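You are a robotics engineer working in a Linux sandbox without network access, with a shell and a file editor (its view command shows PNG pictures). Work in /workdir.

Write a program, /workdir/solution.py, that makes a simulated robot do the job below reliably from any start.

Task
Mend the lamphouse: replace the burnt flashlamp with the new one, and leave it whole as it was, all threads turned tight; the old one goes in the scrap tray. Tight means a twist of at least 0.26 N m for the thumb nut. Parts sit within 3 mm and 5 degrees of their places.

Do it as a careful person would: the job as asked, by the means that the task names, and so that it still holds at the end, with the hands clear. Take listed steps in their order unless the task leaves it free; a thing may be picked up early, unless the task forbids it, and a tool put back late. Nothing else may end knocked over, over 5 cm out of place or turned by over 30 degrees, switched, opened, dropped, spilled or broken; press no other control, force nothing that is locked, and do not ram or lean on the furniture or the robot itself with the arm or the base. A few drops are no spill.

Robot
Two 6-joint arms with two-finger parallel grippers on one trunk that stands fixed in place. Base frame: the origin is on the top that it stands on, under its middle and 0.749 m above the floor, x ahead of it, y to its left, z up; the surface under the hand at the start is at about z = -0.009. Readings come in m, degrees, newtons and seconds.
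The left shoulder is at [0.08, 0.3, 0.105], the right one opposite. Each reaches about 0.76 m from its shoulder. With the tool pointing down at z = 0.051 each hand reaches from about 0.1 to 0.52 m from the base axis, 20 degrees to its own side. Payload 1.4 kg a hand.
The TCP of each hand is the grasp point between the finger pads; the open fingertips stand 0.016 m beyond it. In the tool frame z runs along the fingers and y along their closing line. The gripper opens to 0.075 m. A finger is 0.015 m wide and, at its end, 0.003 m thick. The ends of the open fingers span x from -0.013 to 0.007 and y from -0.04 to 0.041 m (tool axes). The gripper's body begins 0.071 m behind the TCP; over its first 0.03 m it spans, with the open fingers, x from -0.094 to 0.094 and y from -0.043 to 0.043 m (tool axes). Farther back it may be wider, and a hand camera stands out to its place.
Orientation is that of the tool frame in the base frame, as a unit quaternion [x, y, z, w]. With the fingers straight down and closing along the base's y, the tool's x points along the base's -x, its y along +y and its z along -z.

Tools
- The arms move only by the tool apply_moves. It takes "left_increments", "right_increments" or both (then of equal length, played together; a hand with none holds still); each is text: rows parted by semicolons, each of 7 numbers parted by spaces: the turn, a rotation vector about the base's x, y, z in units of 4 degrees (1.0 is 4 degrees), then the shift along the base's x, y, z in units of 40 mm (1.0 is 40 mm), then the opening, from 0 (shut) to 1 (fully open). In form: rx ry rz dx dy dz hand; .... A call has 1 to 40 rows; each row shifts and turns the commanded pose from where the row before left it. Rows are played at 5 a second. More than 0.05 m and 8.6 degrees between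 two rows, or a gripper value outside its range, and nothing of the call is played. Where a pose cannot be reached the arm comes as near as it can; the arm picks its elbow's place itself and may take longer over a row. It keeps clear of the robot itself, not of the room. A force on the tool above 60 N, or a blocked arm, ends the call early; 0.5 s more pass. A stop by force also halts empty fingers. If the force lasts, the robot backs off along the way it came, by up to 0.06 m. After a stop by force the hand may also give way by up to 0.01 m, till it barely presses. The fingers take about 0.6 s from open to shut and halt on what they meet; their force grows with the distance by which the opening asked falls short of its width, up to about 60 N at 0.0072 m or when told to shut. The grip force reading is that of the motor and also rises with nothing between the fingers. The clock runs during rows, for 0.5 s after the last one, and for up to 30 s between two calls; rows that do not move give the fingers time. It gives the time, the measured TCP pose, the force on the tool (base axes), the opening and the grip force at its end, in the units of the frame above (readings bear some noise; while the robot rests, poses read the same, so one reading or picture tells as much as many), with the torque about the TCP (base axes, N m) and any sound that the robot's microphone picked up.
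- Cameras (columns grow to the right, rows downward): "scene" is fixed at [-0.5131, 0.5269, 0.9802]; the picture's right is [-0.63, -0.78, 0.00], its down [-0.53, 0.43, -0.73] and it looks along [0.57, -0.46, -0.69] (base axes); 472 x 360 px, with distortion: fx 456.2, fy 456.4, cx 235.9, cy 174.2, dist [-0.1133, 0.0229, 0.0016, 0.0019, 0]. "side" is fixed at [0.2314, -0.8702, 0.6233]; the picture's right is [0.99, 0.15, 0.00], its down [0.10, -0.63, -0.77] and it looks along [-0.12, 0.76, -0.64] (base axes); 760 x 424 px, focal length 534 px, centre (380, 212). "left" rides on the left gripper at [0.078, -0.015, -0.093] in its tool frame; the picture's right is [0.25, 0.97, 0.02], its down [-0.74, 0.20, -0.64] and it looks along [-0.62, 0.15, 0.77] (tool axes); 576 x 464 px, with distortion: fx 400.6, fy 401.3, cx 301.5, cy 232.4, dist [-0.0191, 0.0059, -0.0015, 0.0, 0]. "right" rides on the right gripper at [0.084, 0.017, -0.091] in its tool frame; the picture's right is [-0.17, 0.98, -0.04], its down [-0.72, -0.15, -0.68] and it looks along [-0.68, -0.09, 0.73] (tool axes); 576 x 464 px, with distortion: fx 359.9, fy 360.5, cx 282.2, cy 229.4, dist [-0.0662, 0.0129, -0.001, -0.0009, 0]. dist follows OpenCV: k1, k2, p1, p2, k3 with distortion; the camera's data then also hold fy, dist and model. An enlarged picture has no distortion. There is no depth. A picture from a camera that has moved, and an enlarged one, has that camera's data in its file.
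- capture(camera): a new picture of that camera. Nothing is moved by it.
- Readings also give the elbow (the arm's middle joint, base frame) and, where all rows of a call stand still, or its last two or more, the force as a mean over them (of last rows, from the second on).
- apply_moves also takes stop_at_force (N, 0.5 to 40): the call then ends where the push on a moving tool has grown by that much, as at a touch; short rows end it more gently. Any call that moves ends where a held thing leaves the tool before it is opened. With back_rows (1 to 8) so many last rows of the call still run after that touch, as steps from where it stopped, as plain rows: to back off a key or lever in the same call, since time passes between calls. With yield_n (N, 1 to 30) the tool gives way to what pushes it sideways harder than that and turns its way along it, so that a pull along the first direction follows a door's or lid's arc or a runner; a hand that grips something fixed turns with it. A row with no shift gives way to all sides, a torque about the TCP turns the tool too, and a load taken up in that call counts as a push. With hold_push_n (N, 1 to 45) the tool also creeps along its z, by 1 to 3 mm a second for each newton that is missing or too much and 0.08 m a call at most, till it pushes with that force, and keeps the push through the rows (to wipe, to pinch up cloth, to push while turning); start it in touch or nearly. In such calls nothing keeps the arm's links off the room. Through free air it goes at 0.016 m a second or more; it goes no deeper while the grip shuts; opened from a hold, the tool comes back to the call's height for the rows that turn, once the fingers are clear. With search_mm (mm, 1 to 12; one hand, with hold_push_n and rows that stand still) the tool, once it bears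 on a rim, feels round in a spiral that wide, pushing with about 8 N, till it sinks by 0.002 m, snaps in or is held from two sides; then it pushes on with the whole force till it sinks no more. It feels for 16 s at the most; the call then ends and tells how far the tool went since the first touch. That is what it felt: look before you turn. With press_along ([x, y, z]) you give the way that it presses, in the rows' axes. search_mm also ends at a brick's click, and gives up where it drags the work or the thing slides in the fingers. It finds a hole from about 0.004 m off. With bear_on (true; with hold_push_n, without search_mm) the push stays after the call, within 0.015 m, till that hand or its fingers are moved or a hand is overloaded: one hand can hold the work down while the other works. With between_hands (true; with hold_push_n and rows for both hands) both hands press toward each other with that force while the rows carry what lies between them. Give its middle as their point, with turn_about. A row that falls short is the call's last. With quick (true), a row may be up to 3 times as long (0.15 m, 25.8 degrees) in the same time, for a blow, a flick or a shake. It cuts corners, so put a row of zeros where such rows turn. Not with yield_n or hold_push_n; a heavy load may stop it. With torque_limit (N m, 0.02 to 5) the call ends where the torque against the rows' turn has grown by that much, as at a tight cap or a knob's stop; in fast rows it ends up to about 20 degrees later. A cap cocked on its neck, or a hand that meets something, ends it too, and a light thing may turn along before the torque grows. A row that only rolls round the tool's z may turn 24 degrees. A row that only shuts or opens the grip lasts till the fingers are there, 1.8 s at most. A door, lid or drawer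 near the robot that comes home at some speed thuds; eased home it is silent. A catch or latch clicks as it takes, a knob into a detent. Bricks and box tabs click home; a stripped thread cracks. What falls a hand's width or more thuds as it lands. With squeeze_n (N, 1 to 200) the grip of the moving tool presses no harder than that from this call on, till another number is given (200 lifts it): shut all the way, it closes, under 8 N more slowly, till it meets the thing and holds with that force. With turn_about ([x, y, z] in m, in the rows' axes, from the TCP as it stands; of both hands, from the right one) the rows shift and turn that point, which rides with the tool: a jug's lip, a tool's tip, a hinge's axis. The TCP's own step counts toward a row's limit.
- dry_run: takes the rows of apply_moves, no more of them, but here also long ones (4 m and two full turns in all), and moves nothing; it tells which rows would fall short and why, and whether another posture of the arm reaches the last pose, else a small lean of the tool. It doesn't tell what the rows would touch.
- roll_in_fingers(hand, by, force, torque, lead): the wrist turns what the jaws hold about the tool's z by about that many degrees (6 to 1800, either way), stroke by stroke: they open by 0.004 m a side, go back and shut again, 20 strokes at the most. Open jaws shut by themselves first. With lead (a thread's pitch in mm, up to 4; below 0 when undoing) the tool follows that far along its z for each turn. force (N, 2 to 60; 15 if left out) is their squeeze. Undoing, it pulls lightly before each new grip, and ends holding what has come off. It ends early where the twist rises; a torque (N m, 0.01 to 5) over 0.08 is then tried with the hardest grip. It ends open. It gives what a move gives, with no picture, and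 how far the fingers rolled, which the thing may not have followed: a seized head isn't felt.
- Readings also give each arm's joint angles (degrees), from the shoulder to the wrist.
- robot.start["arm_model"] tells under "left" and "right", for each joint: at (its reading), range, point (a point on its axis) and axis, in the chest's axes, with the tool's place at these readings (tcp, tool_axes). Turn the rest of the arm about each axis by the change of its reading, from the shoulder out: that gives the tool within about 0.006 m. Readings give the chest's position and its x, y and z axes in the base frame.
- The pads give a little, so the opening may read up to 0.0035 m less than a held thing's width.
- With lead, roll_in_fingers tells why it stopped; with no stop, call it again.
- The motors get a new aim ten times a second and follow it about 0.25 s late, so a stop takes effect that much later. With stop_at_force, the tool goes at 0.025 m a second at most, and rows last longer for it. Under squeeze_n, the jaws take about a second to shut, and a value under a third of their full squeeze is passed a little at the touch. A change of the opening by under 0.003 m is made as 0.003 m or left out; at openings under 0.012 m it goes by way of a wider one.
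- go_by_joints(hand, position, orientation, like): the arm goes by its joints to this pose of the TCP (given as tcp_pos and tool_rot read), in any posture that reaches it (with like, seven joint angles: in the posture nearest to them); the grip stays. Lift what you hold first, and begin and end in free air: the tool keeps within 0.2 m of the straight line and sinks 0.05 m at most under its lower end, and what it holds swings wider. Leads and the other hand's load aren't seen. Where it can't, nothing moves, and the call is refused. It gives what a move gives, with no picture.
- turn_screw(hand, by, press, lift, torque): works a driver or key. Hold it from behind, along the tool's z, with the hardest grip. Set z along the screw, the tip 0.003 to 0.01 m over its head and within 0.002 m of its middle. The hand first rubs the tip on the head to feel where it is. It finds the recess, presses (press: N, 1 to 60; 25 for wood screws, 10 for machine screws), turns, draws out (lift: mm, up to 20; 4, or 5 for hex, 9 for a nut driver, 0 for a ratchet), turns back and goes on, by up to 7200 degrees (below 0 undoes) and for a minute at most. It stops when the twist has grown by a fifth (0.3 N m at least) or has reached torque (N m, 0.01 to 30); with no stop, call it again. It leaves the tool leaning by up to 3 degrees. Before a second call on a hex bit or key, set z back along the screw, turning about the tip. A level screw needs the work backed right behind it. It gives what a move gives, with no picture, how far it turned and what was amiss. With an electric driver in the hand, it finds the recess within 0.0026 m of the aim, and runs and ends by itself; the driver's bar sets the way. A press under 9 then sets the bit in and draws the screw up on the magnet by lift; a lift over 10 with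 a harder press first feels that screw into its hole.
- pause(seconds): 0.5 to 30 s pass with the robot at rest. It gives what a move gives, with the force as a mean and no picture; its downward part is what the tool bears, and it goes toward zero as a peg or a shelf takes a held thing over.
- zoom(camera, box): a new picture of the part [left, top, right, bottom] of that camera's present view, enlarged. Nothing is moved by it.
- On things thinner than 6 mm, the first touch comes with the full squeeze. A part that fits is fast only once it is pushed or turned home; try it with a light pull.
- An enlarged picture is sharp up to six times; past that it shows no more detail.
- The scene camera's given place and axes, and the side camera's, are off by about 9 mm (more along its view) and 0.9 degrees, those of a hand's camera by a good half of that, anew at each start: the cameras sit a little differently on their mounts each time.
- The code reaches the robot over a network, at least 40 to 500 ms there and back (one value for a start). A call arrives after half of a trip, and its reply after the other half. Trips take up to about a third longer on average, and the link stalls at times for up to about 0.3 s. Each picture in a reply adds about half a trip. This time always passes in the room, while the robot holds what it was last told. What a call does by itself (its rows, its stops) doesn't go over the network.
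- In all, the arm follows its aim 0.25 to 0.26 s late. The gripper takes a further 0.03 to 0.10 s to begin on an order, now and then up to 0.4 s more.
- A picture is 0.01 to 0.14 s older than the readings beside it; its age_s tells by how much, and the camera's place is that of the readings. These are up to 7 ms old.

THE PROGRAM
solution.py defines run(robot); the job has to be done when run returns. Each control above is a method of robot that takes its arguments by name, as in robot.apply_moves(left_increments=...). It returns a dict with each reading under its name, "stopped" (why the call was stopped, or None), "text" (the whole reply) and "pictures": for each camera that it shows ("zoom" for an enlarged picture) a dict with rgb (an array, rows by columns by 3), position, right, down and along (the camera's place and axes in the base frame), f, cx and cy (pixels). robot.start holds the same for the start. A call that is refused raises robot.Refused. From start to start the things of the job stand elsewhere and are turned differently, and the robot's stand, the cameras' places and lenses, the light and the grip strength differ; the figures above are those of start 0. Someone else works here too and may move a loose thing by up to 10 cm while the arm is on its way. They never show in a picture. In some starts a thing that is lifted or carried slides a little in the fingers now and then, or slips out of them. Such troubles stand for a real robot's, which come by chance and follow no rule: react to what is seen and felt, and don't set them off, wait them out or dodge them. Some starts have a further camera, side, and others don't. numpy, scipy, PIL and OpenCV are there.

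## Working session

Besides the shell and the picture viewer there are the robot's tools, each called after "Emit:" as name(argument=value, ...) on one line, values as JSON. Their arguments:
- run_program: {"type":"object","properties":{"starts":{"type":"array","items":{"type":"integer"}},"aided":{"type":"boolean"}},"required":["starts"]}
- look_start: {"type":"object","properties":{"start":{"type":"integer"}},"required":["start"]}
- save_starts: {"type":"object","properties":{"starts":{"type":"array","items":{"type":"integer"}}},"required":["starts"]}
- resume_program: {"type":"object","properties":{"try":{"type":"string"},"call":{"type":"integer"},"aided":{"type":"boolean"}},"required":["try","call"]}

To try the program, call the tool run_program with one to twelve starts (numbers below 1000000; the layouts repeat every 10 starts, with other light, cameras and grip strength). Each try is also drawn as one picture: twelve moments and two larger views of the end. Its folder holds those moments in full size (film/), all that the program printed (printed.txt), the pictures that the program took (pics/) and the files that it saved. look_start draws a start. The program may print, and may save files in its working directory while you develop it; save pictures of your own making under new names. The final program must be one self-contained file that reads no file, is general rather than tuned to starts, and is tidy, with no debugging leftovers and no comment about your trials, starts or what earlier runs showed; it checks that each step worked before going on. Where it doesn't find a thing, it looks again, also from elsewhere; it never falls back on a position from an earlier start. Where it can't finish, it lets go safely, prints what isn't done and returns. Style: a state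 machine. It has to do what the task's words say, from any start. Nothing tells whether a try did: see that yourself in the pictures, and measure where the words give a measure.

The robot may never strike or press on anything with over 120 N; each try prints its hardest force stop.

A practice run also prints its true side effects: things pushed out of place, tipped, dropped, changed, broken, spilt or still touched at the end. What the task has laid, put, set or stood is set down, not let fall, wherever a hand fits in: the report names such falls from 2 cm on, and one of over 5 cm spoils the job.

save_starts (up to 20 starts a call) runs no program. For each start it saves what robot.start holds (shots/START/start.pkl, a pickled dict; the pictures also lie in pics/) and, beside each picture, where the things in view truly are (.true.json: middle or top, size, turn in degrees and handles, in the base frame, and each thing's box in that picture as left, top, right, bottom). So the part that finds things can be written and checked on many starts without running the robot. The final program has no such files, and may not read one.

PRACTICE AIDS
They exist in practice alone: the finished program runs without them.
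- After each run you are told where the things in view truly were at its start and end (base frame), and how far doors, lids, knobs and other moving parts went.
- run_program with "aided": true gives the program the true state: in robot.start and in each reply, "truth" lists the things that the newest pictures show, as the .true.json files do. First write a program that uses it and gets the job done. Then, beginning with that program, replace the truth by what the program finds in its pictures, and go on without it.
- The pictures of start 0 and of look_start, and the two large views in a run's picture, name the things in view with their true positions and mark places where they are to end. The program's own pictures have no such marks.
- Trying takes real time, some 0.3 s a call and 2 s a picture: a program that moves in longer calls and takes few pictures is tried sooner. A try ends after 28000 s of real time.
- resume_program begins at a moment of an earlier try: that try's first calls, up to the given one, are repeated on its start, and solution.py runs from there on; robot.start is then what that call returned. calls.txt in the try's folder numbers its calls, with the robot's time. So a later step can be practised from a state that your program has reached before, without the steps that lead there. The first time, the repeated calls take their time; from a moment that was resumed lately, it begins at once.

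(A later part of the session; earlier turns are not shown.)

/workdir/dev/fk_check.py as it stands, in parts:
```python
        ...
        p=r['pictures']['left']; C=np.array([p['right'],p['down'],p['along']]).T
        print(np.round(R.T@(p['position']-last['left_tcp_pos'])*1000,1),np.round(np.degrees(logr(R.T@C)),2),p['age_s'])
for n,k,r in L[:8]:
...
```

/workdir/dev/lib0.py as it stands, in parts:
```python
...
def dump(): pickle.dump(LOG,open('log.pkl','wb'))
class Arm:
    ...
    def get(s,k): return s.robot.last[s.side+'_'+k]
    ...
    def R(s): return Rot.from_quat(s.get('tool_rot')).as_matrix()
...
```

```bash
cd /workdir; mkdir -p src; cat > src/10_geometry.py <<'E'
import cv2
import numpy as np
from scipy import ndimage, optimize
from scipy.spatial import ConvexHull
from scipy.spatial.transform import Rotation

MM = 0.001
DEG = np.pi / 180
EX, EY, EZ = np.eye(3)


# ----------------------------------------------------------------------------- rigid motions

def rot(v):
    return cv2.Rodrigues(np.asarray(v, float).reshape(3, 1))[0]


def rotvec(R):
    return Rotation.from_matrix(R[:3, :3]).as_rotvec()


def pose(p=(0, 0, 0), R=None):
    T = np.eye(4)
    T[:3, 3] = p
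    if R is not None:
        T[:3, :3] = R
    return T


def inv(T):
    return pose(-T[:3, :3].T @ T[:3, 3], T[:3, :3].T)


def nudge(d):
    """The pose that shifts by d[:3] and turns by d[3:]."""
    return pose(d[:3], rot(d[3:]))


def offset(A, B):
    """The d for which A @ nudge(d) is B."""
    D = inv(A) @ B
    return np.concatenate([D[:3, 3], rotvec(D)])


def apply(T, points):
    return np.asarray(points) @ T[:3, :3].T + T[:3, 3]


def flat(p, yaw):
    return pose(p, rot(EZ * yaw))


def yaw_of(T):
    return np.arctan2(T[1, 0], T[0, 0])


def wrap(angle, period=2 * np.pi):
    return (angle + period / 2) % period - period / 2


def unit(v):
    return v / (np.linalg.norm(v, axis=-1, keepdims=True) + 1e-12)


def spread(shift, turn):
    """Six standard deviations from millimetres and degrees, each one number or three."""
    return np.concatenate([np.ones(3) * shift * MM, np.ones(3) * turn * DEG])


E
cat > src/20_solids.py <<'E'
# ----------------------------------------------------------------------------- shapes of things

ROOM, DARK, ORANGE, GOLD, BLUE, RED, METAL, GLASS, HAND = range(9)


class Solid:
    """Convex pieces and points along their edges. Measures are given in millimetres."""

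    def __init__(self, scale=1.0):
        self.k = scale * MM
        self.pieces = []
        self.rods = []
        self.corners = np.zeros((0, 3))
        self.edges = np.zeros((0, 16))

    def hull(self, corners, stuff):
        corners = np.array(corners, float) * self.k
        planes = np.unique(ConvexHull(corners).equations.round(7), axis=0)
        self.pieces.append((planes, stuff))
        self.corners = np.vstack([self.corners, corners])
        return self

    def edge(self, points, tangent, face_a, face_b, stuff, weight, pitch):
        """Rows of point, tangent, the two faces' normals, stuff, weight, pitch and edge number."""
        rows = np.zeros((len(points), 16))
        rows[:, 0:3], rows[:, 3:6], rows[:, 6:9], rows[:, 9:12] = points * self.k, tangent, face_a, face_b
        rows[:, 12:] = stuff, weight, pitch * self.k, len(self.edges)
        if weight:
            self.edges = np.vstack([self.edges, rows])

    def line(self, a, b, face_a, face_b, stuff, weight=1.0):
        a, b = np.array(a, float), np.array(b, float)
        length = np.linalg.norm(b - a)
        at = np.arange(0.6, length - 0.5, 0.7)[:, None]
        self.edge(a + at * unit(b - a), unit(b - a), face_a, face_b, stuff, weight, 0.7)

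    def box(self, x, y, z, stuff, weight=1.0, foot=0.0):
        """A box between the given limits; foot weighs its four lowest edges."""
        span = np.sort(np.array([x, y, z], float))
        for along in range(3):
            i, j = [k for k in range(3) if k != along]
            for si in (0, 1):
                for sj in (0, 1):
                    ends = np.zeros((2, 3))
                    ends[:, along], ends[:, i], ends[:, j] = span[along], span[i, si], span[j, sj]
                    self.line(*ends, np.eye(3)[i] * (2 * si - 1), np.eye(3)[j] * (2 * sj - 1), stuff,
                              weight * (foot if j == 2 and not sj else 1))
        return self.hull([(a, b, c) for a in x for b in y for c in z], stuff)

    @staticmethod
    def spokes(axis, count):
        angle = np.arange(count)[:, None] * 2 * np.pi / count
        first = np.roll(axis, 1)
        return np.cos(angle) * first + np.sin(angle) * np.cross(axis, first)

    def ring(self, centre, axis, radius, stuff, weight=1.0, hole=False):
        out = self.spokes(axis, int(2 * np.pi * radius / 0.5))
        self.edge(np.add(centre, radius * out), np.cross(axis, out), axis, axis if hole else out,
                  stuff, weight, 0.5)
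        return self

    def rod(self, a, b, radius, stuff, weight=1.0, rims=(1.0, 1.0)):
        a, b = np.array(a, float), np.array(b, float)
        axis = unit(b - a)
        self.ring(a, -axis, radius, stuff, weight * rims[0])
        self.ring(b, axis, radius, stuff, weight * rims[1])
        self.rods.append((a * self.k, b * self.k, radius * self.k, stuff, weight))
        out = radius * self.spokes(axis, 16)
        return self.hull(np.vstack([a + out, b + out]), stuff)

    def edges_from(self, eye):
        """All edge rows, with the outlines that the rods have for an eye at this place."""
        found = [self.edges]
        for a, b, radius, stuff, weight in self.rods:
            axis = unit(b - a)
            across = (eye - a) - axis * ((eye - a) @ axis)
            cos = radius / max(np.linalg.norm(across), 1e-9)
            if cos >= 1 or not weight:
                continue
            at = np.arange(0.6 * MM, np.linalg.norm(b - a) - 0.5 * MM, 0.5 * MM)[:, None]
            for side in (-1, 1):
                out = cos * unit(across) + side * np.sqrt(1 - cos ** 2) * np.cross(axis, unit(across))
                lean = 0.05 * unit(across - radius * out)
                rows = np.zeros((len(at), 16))
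                rows[:, 0:3], rows[:, 3:6] = a + at * axis + radius * out, axis
                rows[:, 6:9], rows[:, 9:12] = out + lean, out - lean
                rows[:, 12:] = stuff, weight, 0.5 * MM, len(self.edges) + len(found)
                found.append(rows)
        return np.vstack(found)

    def hit(self, eye, rays):
        """How far each ray from the eye goes till it meets this solid, and the stuff it meets."""
        nearest, met = np.full(len(rays), np.inf), np.full(len(rays), ROOM)
        for planes, stuff in self.pieces:
            slope = rays @ planes[:, :3].T
            slope[np.abs(slope) < 1e-9] = 1e-9
            reach = -(planes[:, :3] @ eye + planes[:, 3]) / slope
            enter = np.where(slope < 0, reach, 0).max(1, initial=0)
            first = (enter < np.where(slope > 0, reach, np.inf).min(1)) & (enter < nearest)
            nearest[first], met[first] = enter[first], stuff
        return nearest, met


E
cat > src/30_vision.py <<'E'
# ----------------------------------------------------------------------------- pictures

def ramp(x, low, high):
    return np.clip((x - low) / (high - low), 0, 1)


def looks_like(rgb, stuff):
    """From 0 to 1, how well colours suit a stuff."""
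    r, g, b = np.moveaxis(rgb + 2.0, -1, 0)
    if stuff == ORANGE:
        return ramp(b / r, 0.55, 0.35) * ramp(g / r, 0.75, 0.6)
    if stuff == GOLD:
        return ramp(b / r, 0.65, 0.45) * ramp(g / r, 0.5, 0.62)
    if stuff == BLUE:
        return ramp(r / b, 0.8, 0.6)
    if stuff == RED:
        return ramp(g / r, 0.68, 0.52) * ramp(b / r, 0.75, 0.6)
    if stuff in (DARK, HAND):
        most, least = np.maximum(np.maximum(r, g), b), np.minimum(np.minimum(r, g), b)
        return ramp(most, 170, 120) * ramp((least + 8) / (most + 8), 0.42, 0.62)
    return np.ones_like(r)


class Picture:
    """A picture with its lens, and the place that the robot gives for its camera."""

    def __init__(self, data):
        self.rgb = cv2.GaussianBlur(np.asarray(data["rgb"], np.float32), (0, 0), 0.7)
        self.size = np.array(self.rgb.shape[1::-1])
        self.focal = np.array([data["f"], data.get("fy", data["f"])], float)
        self.centre = np.array([data["cx"], data["cy"]], float) - 0.5
        self.dist = np.array(data.get("dist", np.zeros(5)), float)
        axes = np.array([data["right"], data["down"], data["along"]], float).T
        self.given = pose(data["position"], Rotation.from_matrix(axes).as_matrix())

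    def project(self, points):
        """Pixels of points in the camera's frame."""
        points = np.asarray(points, float)
        x, y = np.moveaxis(np.clip(points[..., :2] / np.maximum(points[..., 2:], 1e-4), -1.6, 1.6), -1, 0)
        k1, k2, p1, p2, k3 = self.dist
        rr = x * x + y * y
        grow = 1 + rr * (k1 + rr * (k2 + rr * k3))
        bent = np.stack([x * grow + 2 * p1 * x * y + p2 * (rr + 2 * x * x),
                         y * grow + p1 * (rr + 2 * y * y) + 2 * p2 * x * y], -1)
        return bent * self.focal + self.centre

    def rays(self, pixels):
        """Unit rays in the camera's frame."""
        plain = (np.reshape(pixels, (-1, 1, 2)) - self.centre) / self.focal
        straight = cv2.undistortPoints(plain, np.eye(3), self.dist)[:, 0]
        return unit(np.column_stack([straight, np.ones(len(straight))]))

    def shows(self, pixels, margin=3):
        return ((pixels > margin) & (pixels < self.size - 1 - margin)).all(-1)

    def colours(self, pixels):
        return cv2.remap(self.rgb, pixels.astype(np.float32), None, cv2.INTER_LINEAR,
                         borderMode=cv2.BORDER_REPLICATE)


def first_hit(placed, rays):
    """Depth and stuff along rays, among (solid, pose in the camera's frame) pairs."""
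    nearest, met = np.full(len(rays), np.inf), np.full(len(rays), ROOM)
    for solid, T in placed:
        depth, stuff = solid.hit(inv(T)[:3, 3], rays @ T[:3, :3])
        met = np.where(depth < nearest, stuff, met)
        nearest = np.minimum(depth, nearest)
    return nearest, met


class Outline:
    """The edges of one solid that should show in a picture, and the picture's edges near them."""

    STEP = 5.0
    CHOICES = 5

    def __init__(self, picture, solid, T, placed, reach):
        eye = inv(T)[:3, 3]
        rows = solid.edges_from(eye)
        to_eye = unit(eye - rows[:, :3])
        facing = np.stack([(to_eye * rows[:, 6:9]).sum(1), (to_eye * rows[:, 9:12]).sum(1)], 1)
        points = apply(T, rows[:, :3])
        pixels = picture.project(points)
        run = picture.project(points + rows[:, 3:6] @ T[:3, :3].T * rows[:, 14:15]) - pixels
        keep = (facing.max(1) > 0) & (points[:, 2] > 0.02) & picture.shows(pixels)
        way = np.cumsum(np.linalg.norm(run, axis=1) * keep) // self.STEP
        keep &= np.diff(way, prepend=0) > 0
        rows, points, pixels, run, facing = rows[keep], points[keep], pixels[keep], run[keep], facing[keep]
        self.count = len(rows)
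        if not self.count:
            return
        normal = unit(run[:, ::-1] * (1, -1))
        outward = picture.project(points + (rows[:, 6:9] + rows[:, 9:12]) @ T[:3, :3].T * 1e-4) - pixels
        normal *= np.where((normal * outward).sum(1) < 0, -1, 1)[:, None]
        depth, behind = first_hit(placed, picture.rays(pixels + normal))
        distance = np.linalg.norm(points, axis=1)
        keep = (depth > distance * (1 - 2.5 / picture.focal[0]) - 0.5 * MM)
        stuff = rows[:, 12].astype(int)
        keep &= ~(np.isin(stuff, (DARK, HAND)) & (behind == HAND))
        self.count = int(keep.sum())
        if not self.count:
            return
        self.local, self.pixels, self.normal = rows[keep, :3], pixels[keep], normal[keep]
        self.stuff, self.edge = stuff[keep], rows[keep, 15]
        self.behind = np.where(facing[keep].min(1) > 0, self.stuff, behind[keep])
        self.weight = rows[keep, 13] * np.where(self.behind == self.stuff, 0.4, 1.0)
        self.picture = picture
        self.search(int(reach))

    def search(self, reach):
        """The strongest fitting changes of colour along each point's normal."""
        steps = np.arange(-reach - 3, reach + 4)[None, :, None]
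        line = self.pixels[:, None] + steps * self.normal[:, None]
        tangent = self.normal[:, None, ::-1] * (1, -1)
        rgb = np.mean([self.picture.colours(line + k * tangent) for k in (-2, -1, 0, 1, 2)], 0)
        slope = np.linalg.norm(rgb[:, 3:-1] - rgb[:, 1:-3], axis=2)
        inner, outer = rgb[:, :-4], rgb[:, 4:]
        strength = slope / (slope + 4 + 0.04 * (inner + outer).mean(2))
        for stuff in np.unique(self.stuff):
            own = self.stuff == stuff
            strength[own] *= 0.05 + 0.95 * looks_like(inner[own], stuff)
        for stuff in (ORANGE, BLUE, DARK):
            beyond = self.behind == stuff
            strength[beyond] *= 0.3 + 0.7 * looks_like(outer[beyond], stuff)
        for stuff in (ORANGE, BLUE, GOLD, RED):
            ends = (self.stuff == stuff) & (self.behind != stuff)
            strength[ends] *= 1 - 0.7 * looks_like(outer[ends], stuff)
        dark = np.isin(self.stuff, (DARK, HAND)) & (self.behind == ROOM)
        strength[dark] *= np.where(outer[dark].sum(2) > inner[dark].sum(2), 1, 0.15)
        before, here, after = slope[:, :-2], slope[:, 1:-1], slope[:, 2:]
        strength = strength[:, 1:-1] * ((here > before) & (here >= after)) * ramp(here, 2, 6)
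        place = np.arange(-reach, reach + 1) + 0.5 * (after - before) / np.maximum(2 * here - before - after, 1e-6)
        best = np.argsort(-strength, 1)[:, :self.CHOICES]
        self.strength = np.take_along_axis(strength, best, 1)
        self.place = np.clip(np.take_along_axis(place, best, 1), -reach - 1, reach + 1)

    def shifts(self, T):
        """How far the points move along their normals when the solid takes this pose."""
        return ((self.picture.project(apply(T, self.local)) - self.pixels) * self.normal).sum(1)

    def support(self, shift, width=1.0):
        """For each point, how strong an edge lies where it is expected."""
        return (self.strength * np.exp(-0.5 * ((self.place - shift[:, None]) / width) ** 2)).max(1)


def align(slopes, place, strength, weight, prior_mean, starts, widths):
    """Finds the step that puts most points on edges; its prior is the unit normal law.

    Returns the step, and each point's edge with the trust that it earns."""
    steps = np.array(starts, float)
    eye = np.eye(slopes.shape[1])
    for width in widths:
        miss = place - (steps @ slopes.T)[:, :, None]
        pull = strength * np.exp(-0.5 * np.minimum((miss / width) ** 2, 60))
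        total = pull.sum(2) + 1e-12
        target = (pull * place).sum(2) / total
        trust = weight * total / (total + 0.08)
        weighted = slopes.T * (trust / width ** 2)[:, None]
        steps = np.linalg.solve(weighted @ slopes + eye, weighted @ target[:, :, None] + prior_mean[:, None])[:, :, 0]
    best = np.argmax((weight * np.log(pull.max(2) + 0.08)).sum(1) - 0.5 * ((steps - prior_mean) ** 2).sum(1))
    return steps[best], target[best], trust[best]


E
cat > dev/viz.py <<'E'
import cv2,numpy as np
def draw(pic,outs,k=2,crop=None,label=''):
    im=cv2.resize(np.clip(pic.rgb,0,255).astype(np.uint8),None,fx=k,fy=k,interpolation=cv2.INTER_CUBIC)
    for o in outs:
        if not o.count: continue
        s=o.support(np.zeros(o.count))
        for p,v in zip(o.pixels,s):
            c=(0,255,0) if v>0.2 else (255,0,255)
            cv2.circle(im,tuple(int(round(x*8)) for x in (p+0.5)*k-0.5),8,c,-1,cv2.LINE_AA,3)
    cv2.putText(im,label,(3,14),0,0.5,(255,255,0),1)
    return im
def sheet(ims,n,f):
    h=max(i.shape[0] for i in ims);w=max(i.shape[1] for i in ims)
    S=np.zeros((h*((len(ims)+n-1)//n),w*n,3),np.uint8)
    for k,i in enumerate(ims): S[k//n*h:k//n*h+i.shape[0],k%n*w:k%n*w+i.shape[1]]=i
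    cv2.imwrite(f,S[:,:,::-1])
E
cat > dev/off.py <<'E'
import sys,glob,pickle,time
sys.path.insert(0,'/workdir/dev')
for f in sorted(glob.glob('/workdir/src/[1-9]*.py')): exec(compile(open(f).read(),f,'exec'))
from viz import *
np.set_printoptions(precision=2,suppress=True,linewidth=200)
def simple_fit(pic,solids,Ts,sig,reaches=(25,10,4,3),occl=(),nst=24):
    """solids rigidly together at pose Ts (camera frame)"""
    T=Ts.copy(); z=np.zeros(6); rng=np.random.default_rng(0)
    for reach in reaches:
        placed=[(s,T) for s in solids]+list(occl)
        outs=[Outline(pic,s,T,placed,reach) for s in solids]; outs=[o for o in outs if o.count]
        J=np.vstack([np.stack([o.shifts(Ts@nudge((z+np.eye(6)[i]*1e-3)*sig))/1e-3 for i in range(6)],1) for o in outs])
        cat=lambda n: np.concatenate([getattr(o,n) for o in outs])
        st=np.zeros((1,6))
        if reach>5:
            d=rng.normal(size=(nst,6)); d*=np.minimum(1,reach/2.5/np.sqrt(((d@J.T)**2).mean(1)))[:,None]; st=np.vstack([st,d])
        step,tg,tr=align(J,cat('place'),cat('strength'),cat('weight'),-z,st,np.geomspace(max(reach/4,1),0.8,14))
        z=z+step; T=Ts@nudge(z*sig)
    placed=[(s,T) for s in solids]+list(occl)
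    return T,[Outline(pic,s,T,placed,3) for s in solids]
E
cat > dev/t1.py <<'E'
from off import *
def house(s):
    b=Solid(s).box((-115,115),(-45,45),(0,10),DARK,foot=.3).box((-102,102),(-27,27),(10,34),METAL)
    b.box((-71,71),(-17,17),(34,62),GOLD).box((-100,100),(-22,22),(62,70),ORANGE,foot=1)
    for y in(-13.5,-4.5,4.5,13.5): b.box((-45,45),(y-1.25,y+1.25),(70,80),ORANGE,.5)
    for x in(-85,85): b.rod((x,0,71),(x,0,87),13.5,DARK).ring((x,0,87),EZ,3.1,DARK,hole=True)
    return b
if __name__=='__main__':
    import json
    from PIL import Image
    d=json.load(open('runs/002_start2/pics/008_zoom.json')); d['rgb']=np.array(Image.open('runs/002_start2/pics/008_zoom.png').convert('RGB'))
    pic=Picture(d); s=.242/.23
    t=time.time()
    T,outs=simple_fit(pic,[house(s)],inv(pic.given)@flat([.153,0,-.006],-82*DEG),spread(20,2),(60,25,10,4))
    print(time.time()-t)
    sheet([draw(pic,outs,3)[:,400:1900]],1,'view/m.png')
E
PYTHONPATH=dev python3 dev/t1.py
```

```text
Traceback (most recent call last):
  File "/workdir/dev/t1.py", line 1, in <module>
    from off import *
  File "/workdir/dev/off.py", line 3, in <module>
    for f in sorted(glob.glob('/workdir/src/[1-9]*.py')): exec(compile(open(f).read(),f,'exec'))
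                                                          ~~~~^^^^^^^^^^^^^^^^^^^^^^^^^^^^^^^^^^
  File "/workdir/src/10_geometry.py", line 1, in <module>
    import cv2
ModuleNotFoundError: No module named 'cv2'
```

View /workdir/view/m.png

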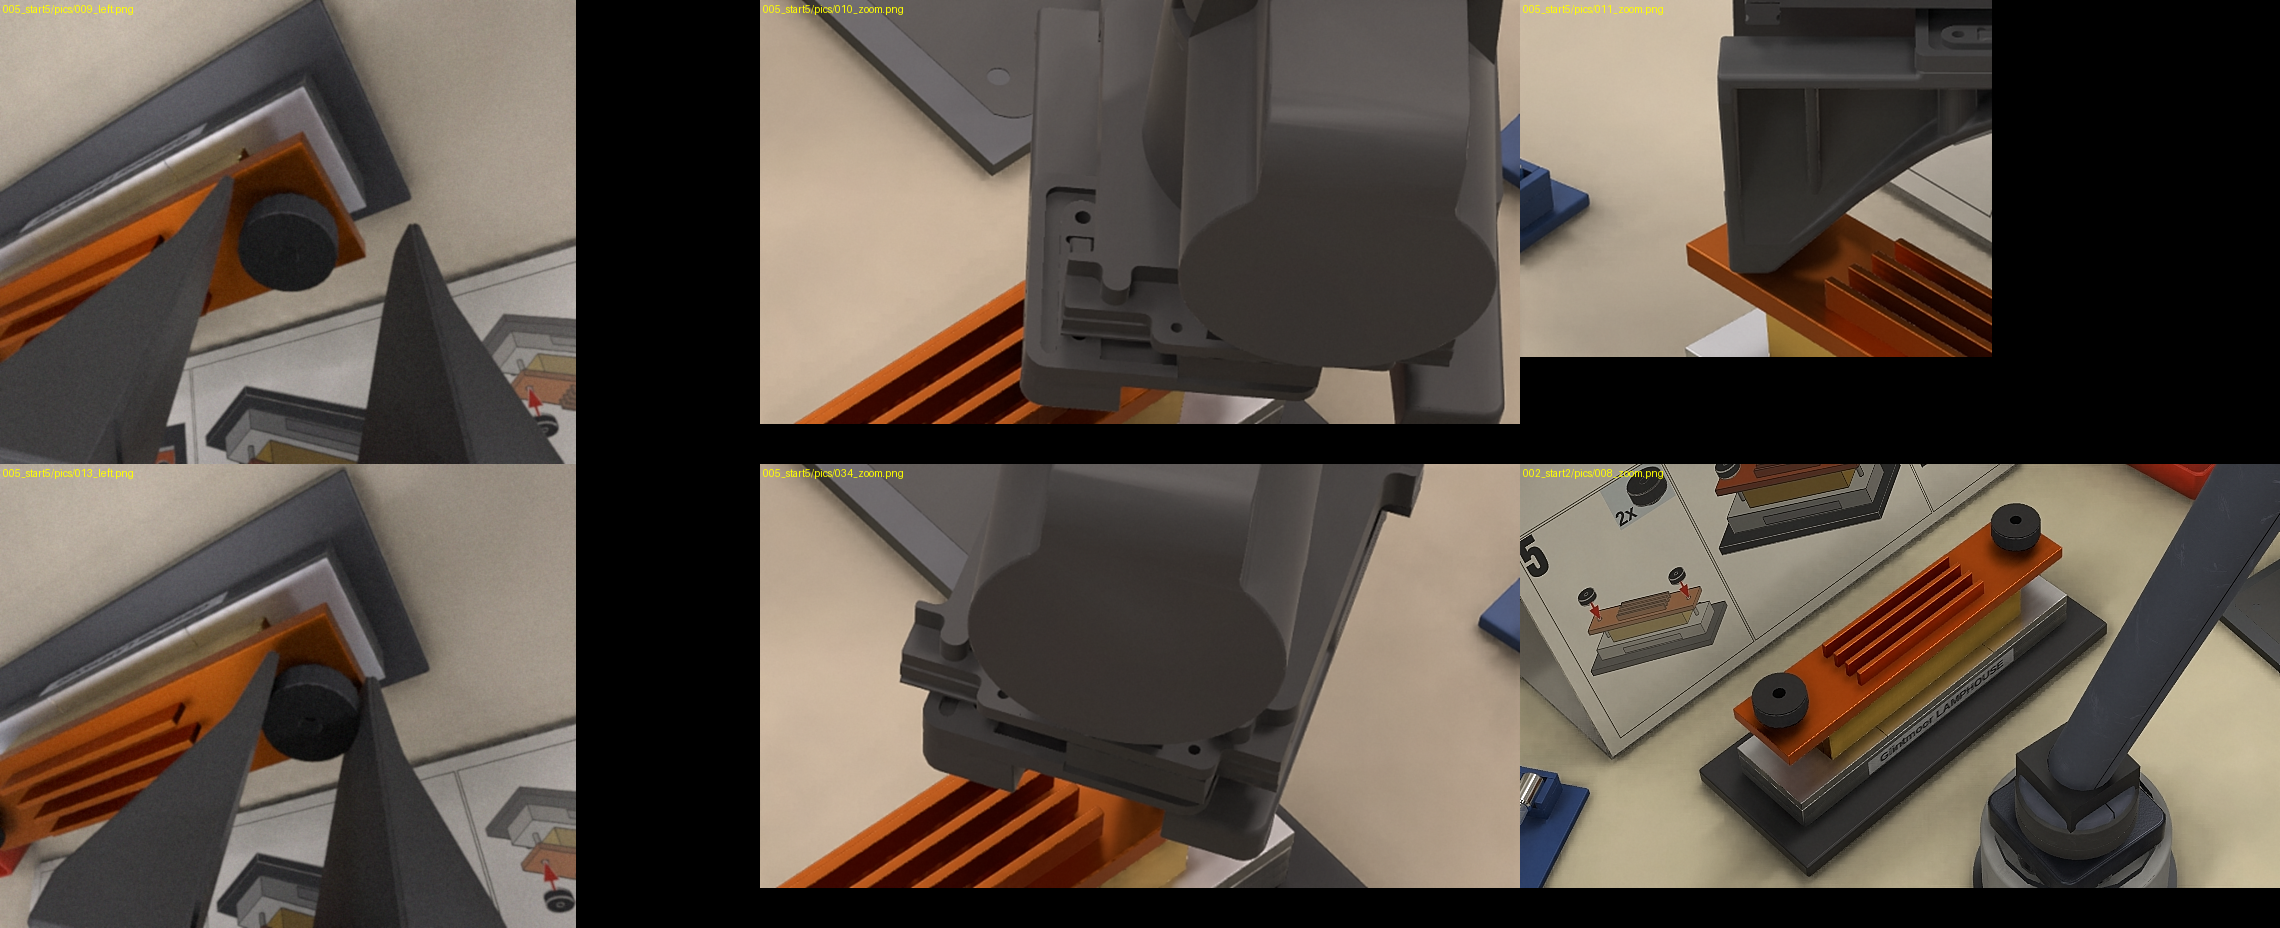

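```bash
cd /workdir; rm view/m.png; python3 dev/t1.py
```

```text
0.17345094680786133
```

View /workdir/view/m.png

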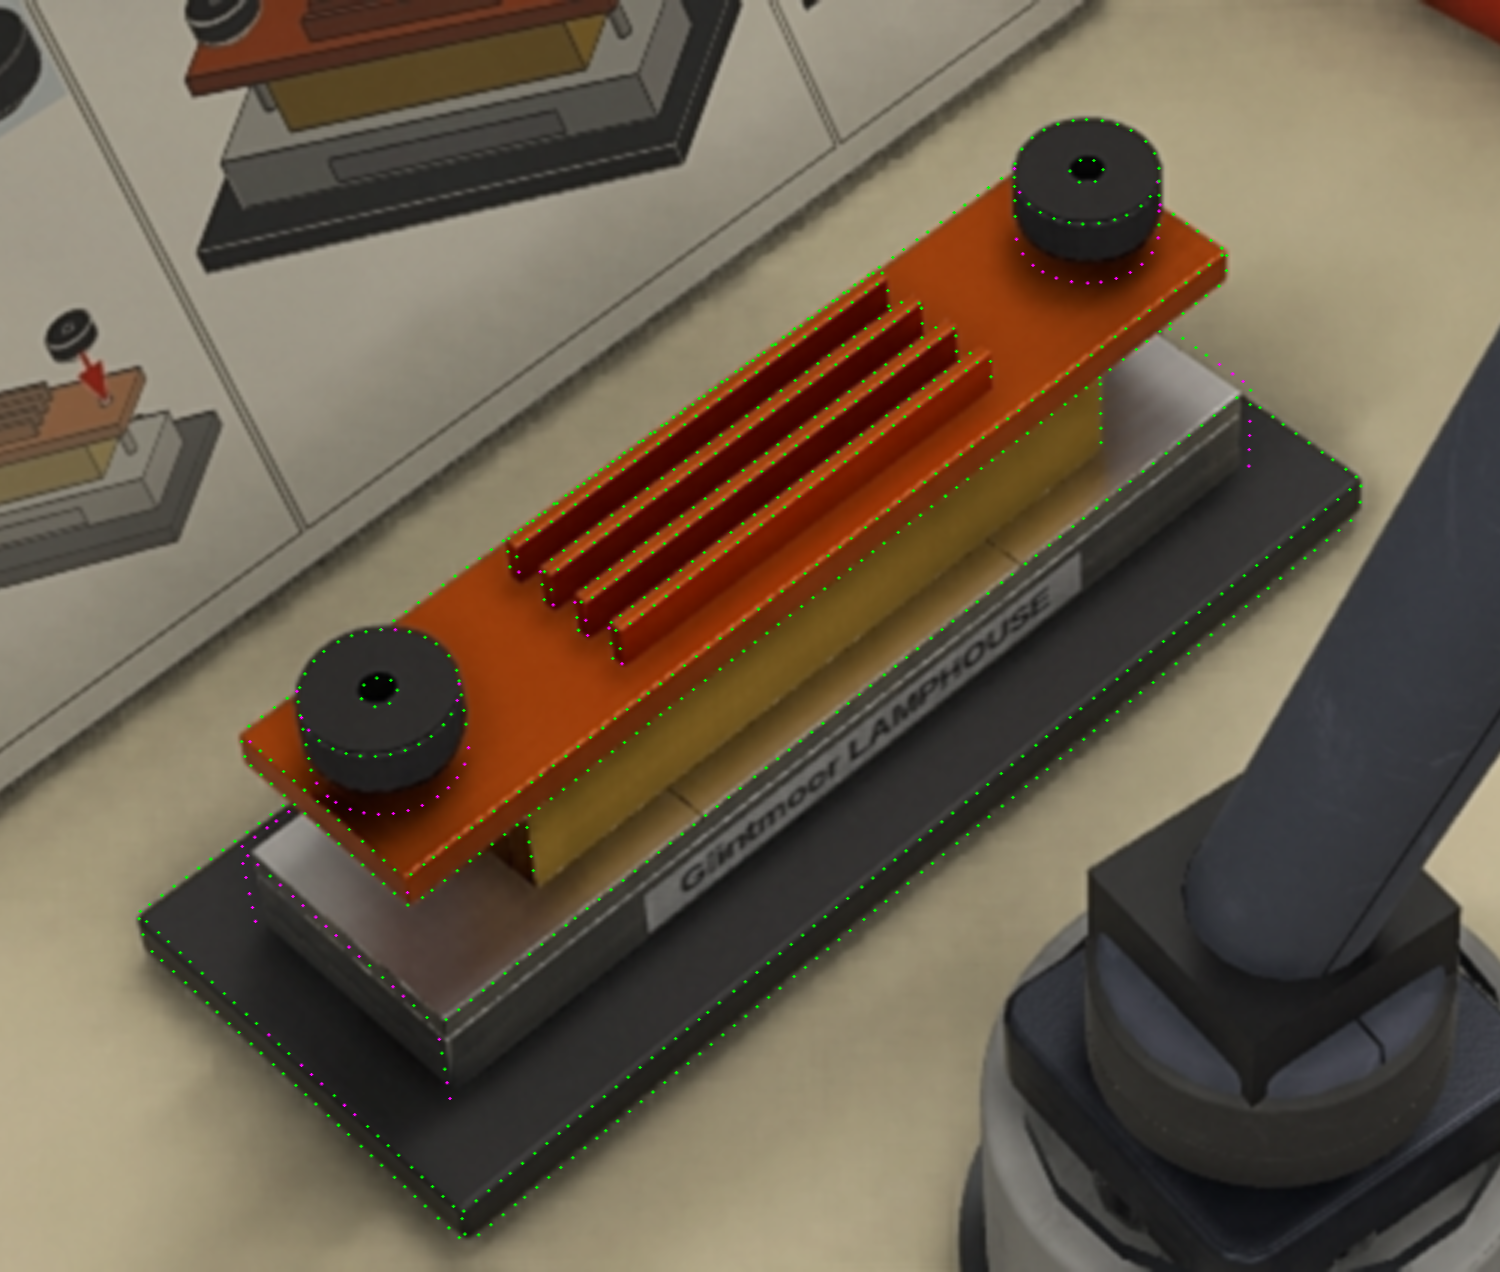

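```bash
cd /workdir; cat > dev/dims.py <<'E'
from off import *
from scipy.spatial import cKDTree
def dim_slopes(o,T,base,pert):
    eye=inv(T)[:3,3]; r0=base.edges_from(eye); r1=pert.edges_from(eye)
    i0=np.unique(r0[:,15]); i1=np.unique(r1[:,15])
    if len(i0)!=len(i1): return np.zeros(o.count)
    k0=np.searchsorted(i0,o.edge); k1=np.searchsorted(i1,r1[:,15])
    _,j=cKDTree(np.column_stack([r1[:,:3],k1])).query(np.column_stack([o.local,k0]))
    d=r1[j,:3]-o.local; d-=r1[j,3:6]*(d*r1[j,3:6]).sum(1)[:,None]
    return ((o.picture.project(apply(T,o.local+d))-o.pixels)*o.normal).sum(1)
def bundle(views,make,par,psig,reaches=(8,5,4,3,3),h=0.3):
    """views: dict(pic,T,key,sig,[grp],[occl]); make(par,key)->Solid; views with the same grp share a pose step"""
    names=list(par); p0=np.array([par[n] for n in names],float); p=p0.copy()
    ps=np.array([psig.get(n,psig['*']) for n in names])
    grps=[]
    for i,v in enumerate(views):
        v.setdefault('grp',i); v.setdefault('T0',v['T'].copy())
        if v['grp'] not in grps: grps.append(v['grp'])
    D=len(p)+6*len(grps)
    for reach in reaches:
        cache={}
        for v in views:
            if v['key'] not in cache:
                cache[v['key']]=[make(dict(zip(names,p+d)),v['key']) for d in np.vstack([np.zeros(len(p)),np.eye(len(p))*h])]
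        Js=[];outs=[];z=np.zeros(D); z[:len(p)]=(p-p0)/ps
        for v in views:
            ss=cache[v['key']]; T=v['T']
            o=Outline(v['pic'],ss[0],T,[(ss[0],T)]+v.get('occl',[]),reach); v['o']=o
            if not o.count: continue
            J=np.zeros((o.count,D)); g=len(p)+6*grps.index(v['grp'])
            for k in range(len(p)): J[:,k]=dim_slopes(o,T,ss[0],ss[k+1])/h*ps[k]
            for k in range(6): J[:,g+k]=o.shifts(T@nudge(np.eye(6)[k]*1e-3*v['sig']))/1e-3
            z[g:g+6]=offset(v['T0'],T)/v['sig']
            Js.append(J);outs.append(o)
        cat=lambda n: np.concatenate([getattr(o,n) for o in outs]); J=np.vstack(Js)
        step,tg,tr=align(J,cat('place'),cat('strength'),cat('weight')*.3,-z,np.zeros((1,D)),np.geomspace(max(reach/2,1),0.9,8))
        p=p+step[:len(p)]*ps
        for v in views:
            g=len(p)+6*grps.index(v['grp']); v['T']=v['T']@nudge(step[g:g+6]*v['sig'])
    C=np.linalg.inv((J.T*tr)@J+np.eye(D))
    print('rms',np.sqrt((tr*(tg-J@step)**2).sum()/tr.sum()))
    print(', '.join(f'{n}={x:.2f}~{s:.2f}' for n,x,s in zip(names,p,np.sqrt(np.diag(C))[:len(p)]*ps)))
    return dict(zip(names,p))
def rough_fingers(gap):
    f=Solid(); g=gap*500
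    for s in(-1,1):
        f.hull([(x,s*(g+y),z) for x,y,z in[(13,-5,22),(13,9,22),(-14,-5,22),(-14,9,22),(20,-5,-60),(20,42,-60),(-100,-5,-60),(-100,42,-60)]],HAND)
    f.hull([(x,y,z) for x in(-100,15) for y in(-80,80) for z in(-62,-80)],HAND)
    return f
def logviews(run):
    L=pickle.load(open(f'/workdir/runs/{run}/log.pkl','rb')); last={}
    for n,k,r in L:
        last.update(r)
        if n in('capture','zoom'):
            yield n,k['camera'],Picture(list(r['pictures'].values())[0]),dict(last)
E
cat > dev/t2.py <<'E'
from dims import *
par=dict(bl=115,bw=45,bh=10,kl=100,kw=26,kh=34,hl=71,hw=17,p0=62,pw=22,fl=45,fp=9,ft=1.25,f1=80,nx=85,nr=13.5,nh=12,hr=3.1)
for r in '503':
    par.update({r+'a':86.5,r+'b':86.5,r+'x':0,r+'y':0})
SC={'5':.217/.23,'0':.236/.23,'3':.247/.23}
def house(P,key):
    globals().update({k:v for k,v in P.items()}); s=SC[key]; px,py=P[key+'x'],P[key+'y']
    b=Solid(s).box((-bl,bl),(-bw,bw),(0,bh),DARK,foot=.3).box((-kl,kl),(-kw,kw),(bh,kh),METAL)
    b.box((-hl,hl),(-hw,hw),(kh,p0),GOLD).box((px-100,px+100),(py-pw,py+pw),(p0,70),ORANGE,foot=1)
    for y in(-1.5,-.5,.5,1.5): b.box((px-fl,px+fl),(py+y*fp-ft,py+y*fp+ft),(70,f1),ORANGE,.5)
    for x,t in((-nx,P[key+'a']),(nx,P[key+'b'])): b.rod((x,0,t-nh),(x,0,t),nr,DARK).ring((x,0,t),EZ,hr,DARK,hole=True)
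    return b
views=[];ims=[]
for key in '503':
    corr=np.eye(4)
    for i,(n,cam,pic,last) in enumerate(list(logviews('004_start'+key))[8:]):
        b=[t for t in pickle.load(open(f'runs/004_start{key}/log.pkl','rb'))[0][2]['truth'] if t['name']=='lamphouse body'][0] if i==0 else b
        B=flat([*b['centre'][:2],b['foot_top_z'][0]],b['yaw']*DEG)
        tool=pose(last[cam+'_tcp_pos'],Rotation.from_quat(last[cam+'_tool_rot']).as_matrix())
        occl=[(rough_fingers(.075),inv(pic.given)@tool)]
        T,outs=simple_fit(pic,[house(par,key)],inv(pic.given)@B,spread(8,3),(50,25,10,4),occl,60)
        views.append(dict(pic=pic,T=T,key=key,sig=spread(8,3),occl=occl,B=B,last=last,cam=cam,tool=tool))
bundle(views,house,par,{'*':1.5})
for v in views:
    true_tool=v['B']@inv(v['T'])@inv(v['pic'].given)@v['tool']
    print(v['key'],offset(v['tool'],true_tool)/spread(1,1),np.array(v['last'][v['cam']+'_joint angles']),'%.2f'%(v['o'].support(np.zeros(v['o'].count))>.2).mean())
pickle.dump([dict(key=v['key'],T=v['T'],B=v['B'],given=v['pic'].given,tool=v['tool'],q=v['last'][v['cam']+'_joint angles'],model=v['last']['arm_model'][v['cam']]) for v in views],open('dev/cal1.pkl','wb'))
sheet([draw(v['pic'],[v['o']],1) for v in views[::7]],3,'view/m.png')
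E
time python3 dev/t2.py
```

```text
rms 0.3581990362367796
bl=114.74~0.13, bw=44.87~0.06, bh=11.52~0.23, kl=100.05~0.11, kw=26.02~0.04, kh=33.58~0.19, hl=71.12~0.80, hw=16.68~0.68, p0=62.74~0.15, pw=21.83~0.02, fl=44.88~0.13, fp=9.02~0.02, ft=1.31~0.02, f1=79.77~0.12, nx=85.04~0.08, nr=13.67~0.02, nh=10.46~0.11, hr=3.13~0.06, 5a=86.11~0.17, 5b=86.76~0.19, 5x=0.07~0.10, 5y=0.02~0.04, 0a=87.22~0.22, 0b=86.89~0.23, 0x=0.09~0.11, 0y=-0.06~0.05, 3a=87.72~0.18, 3b=86.12~0.19, 3x=-0.10~0.11, 3y=-0.04~0.04
5 [ 1.32  4.86  7.41  1.43  1.44 -2.42] [ 53.8 -11.8   0.  109.7  82.6  89.9 -36.4] 0.94
5 [ 3.    5.35  7.85  1.3   1.56 -2.35] [ 59.2  -5.2   0.  110.   74.6  89.9 -31.9] 0.91
5 [ 3.25  6.21  8.37  1.14  1.61 -2.34] [ 63.7   2.1   0.  103.2  74.6  89.9 -27.4] 0.94
5 [ 4.05  7.03  8.32  1.06  1.49 -2.33] [ 66.1   7.6   0.   97.2  74.8  89.8 -25. ] 0.96
5 [-0.49  7.9   7.45  0.32  1.55 -1.92] [ 54.8  -2.9   0.  104.   78.8  89.8  -6.9] 0.77
5 [-5.47 11.33  7.84 -0.9   1.63 -2.31] [54.9  2.6  0.  96.4 81.1 89.8 23.9] 0.90
5 [-8.94  9.95  8.11 -1.64  1.16 -1.96] [51.6  0.6  0.  98.4 81.  89.8 49.9] 0.88
5 [ 3.75  1.02  9.07  2.12  0.72 -2.36] [ 63.5  -7.3   0.  105.7  81.6  89.9 -57. ] 0.92
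5 [ 2.12  5.44  8.96  1.33  1.06 -2.2 ] [ 64.6   2.9   0.   99.4  87.5  95.4 -32.9] 0.96
5 [ 1.24  1.17  7.86  1.83  0.96 -2.48] [ 40.9 -29.    0.  121.8  74.1  77.2 -55.2] 0.96
5 [ 0.88  4.47  6.11  1.63  0.95 -2.72] [ 50.5  -5.9   0.  105.3  85.   79.  -47.2] 0.98
5 [ 3.77  3.94 10.27  1.64  1.57 -1.86] [ 65.6 -17.4   0.  114.8  74.1  99.5 -33.2] 0.95
5 [ 1.97  2.65  7.58  1.62  1.42 -2.09] [ 54.6 -16.    0.  112.9  79.6  88.9 -43.1] 0.97
0 [  5.01  -1.52 -12.42  -0.05   3.    -1.5 ] [ 38.7 -16.9   0.  112.9  83.8  89.7 -69.7] 0.94
0 [  5.94  -2.23 -12.09   0.38   2.96  -1.56] [ 49.  -14.3   0.  117.6  76.1  89.6 -59.9] 0.94
0 [  6.41  -3.16 -11.77   0.85   2.89  -1.58] [ 57.5  -9.3   0.  114.4  75.   89.6 -51.5] 0.98
0 [  6.58  -3.52 -11.39   1.08   2.86  -1.59] [ 63.1  -4.9   0.  110.5  74.5  89.6 -45.9] 0.98
0 [  2.86  -4.16 -11.89   1.83   2.29  -1.85] [ 45.6  -9.5   0.  110.4  79.9  89.8 -33.7] 0.92
0 [ -0.46  -7.42 -10.54   2.74   1.42  -1.55] [ 48.6  -4.4   0.  103.2  81.1  89.8  -0.3] 0.87
0 [-2.88 -5.65 -9.63  3.12  0.   -1.83] [ 43.5  -4.8   0.  103.4  81.3  89.8  24. ] 0.90
0 [  5.46   1.09 -11.22  -1.04   2.69  -1.82] [ 51.6 -18.    0.  113.8  83.8  89.8 -87.1] 0.93
0 [  4.94  -4.78 -11.38   1.26   2.38  -1.67] [ 58.4  -6.2   0.  109.   86.6 101.3 -49.7] 0.97
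0 [  3.82   0.67 -11.45  -1.1    2.79  -1.56] [ 20.1 -19.4   0.  115.6  83.2  75.4 -88.6] 0.96
0 [  5.95  -1.58 -11.03   0.35   2.81  -1.76] [ 49.7 -25.    0.  119.1  75.6  96.  -60.1] 0.91
0 [  4.14  -2.6  -12.39   0.28   3.    -1.77] [ 42.7 -10.1   0.  108.8  87.5  87.5 -66.3] 0.94
0 [  4.42  -1.03 -11.94  -0.04   2.9   -1.88] [ 41.3 -21.2   0.  116.5  80.2  91.7 -67.4] 0.96
3 [-6.27  0.52 -0.71  0.04 -1.58  0.26] [ 52.6 -20.4   0.  115.3  84.6  89.9 -46.8] 0.96
3 [-6.07  0.43 -0.44  0.39 -1.57  0.36] [ 60.6 -14.9   0.  118.3  76.2  89.8 -39.2] 0.96
3 [-5.65 -0.42 -0.33  0.54 -1.38  0.33] [ 67.   -7.6   0.  113.1  74.7  89.8 -32.8] 0.96
3 [-5.57 -0.47  0.11  0.64 -1.31  0.31] [ 70.5  -2.2   0.  108.   74.5  89.8 -29.3] 0.98
3 [-3.58 -3.58 -1.08  0.82 -1.61  0.63] [ 56.  -12.    0.  111.7  80.   89.9 -14.6] 0.85
3 [-0.18 -2.61 -0.59  1.92 -0.62  0.32] [ 56.6  -6.4   0.  105.1  81.   89.9  16.6] 0.94
3 [ 3.42 -3.01 -1.28  2.04  0.31  0.58] [ 52.5  -8.1   0.  106.3  81.5  90.1  42.1] 0.91
3 [-7.77  3.07  0.06 -0.33 -1.41  0.21] [ 65.2 -18.2   0.  114.1  83.7  90.2 -64.3] 0.98
3 [-7.95  0.2  -0.    0.49 -1.85  0.1 ] [ 67.7  -6.8   0.  109.1  87.5  96.7 -37.6] 0.98
3 [-5.53  3.21 -1.54 -0.69 -1.16  1.03] [ 31.1 -32.9   0.  123.4  81.7  74.  -73.1] 0.96
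3 [-6.97  2.84  0.32 -0.5  -1.56  0.7 ] [ 48.9 -14.1   0.  112.3  87.5  80.2 -56.8] 0.97
3 [-6.55 -0.36 -1.29  0.53 -1.53  0.21] [ 65.4 -29.5   0.  122.1  76.2  98.4 -41.5] 0.98
3 [-6.82  0.9  -1.22 -0.15 -1.41  0.64] [ 51.7 -25.7   0.  119.4  82.5  88.5 -53.8] 0.98
real	0m31.565s
user	0m32.313s
sys	0m1.178s
```

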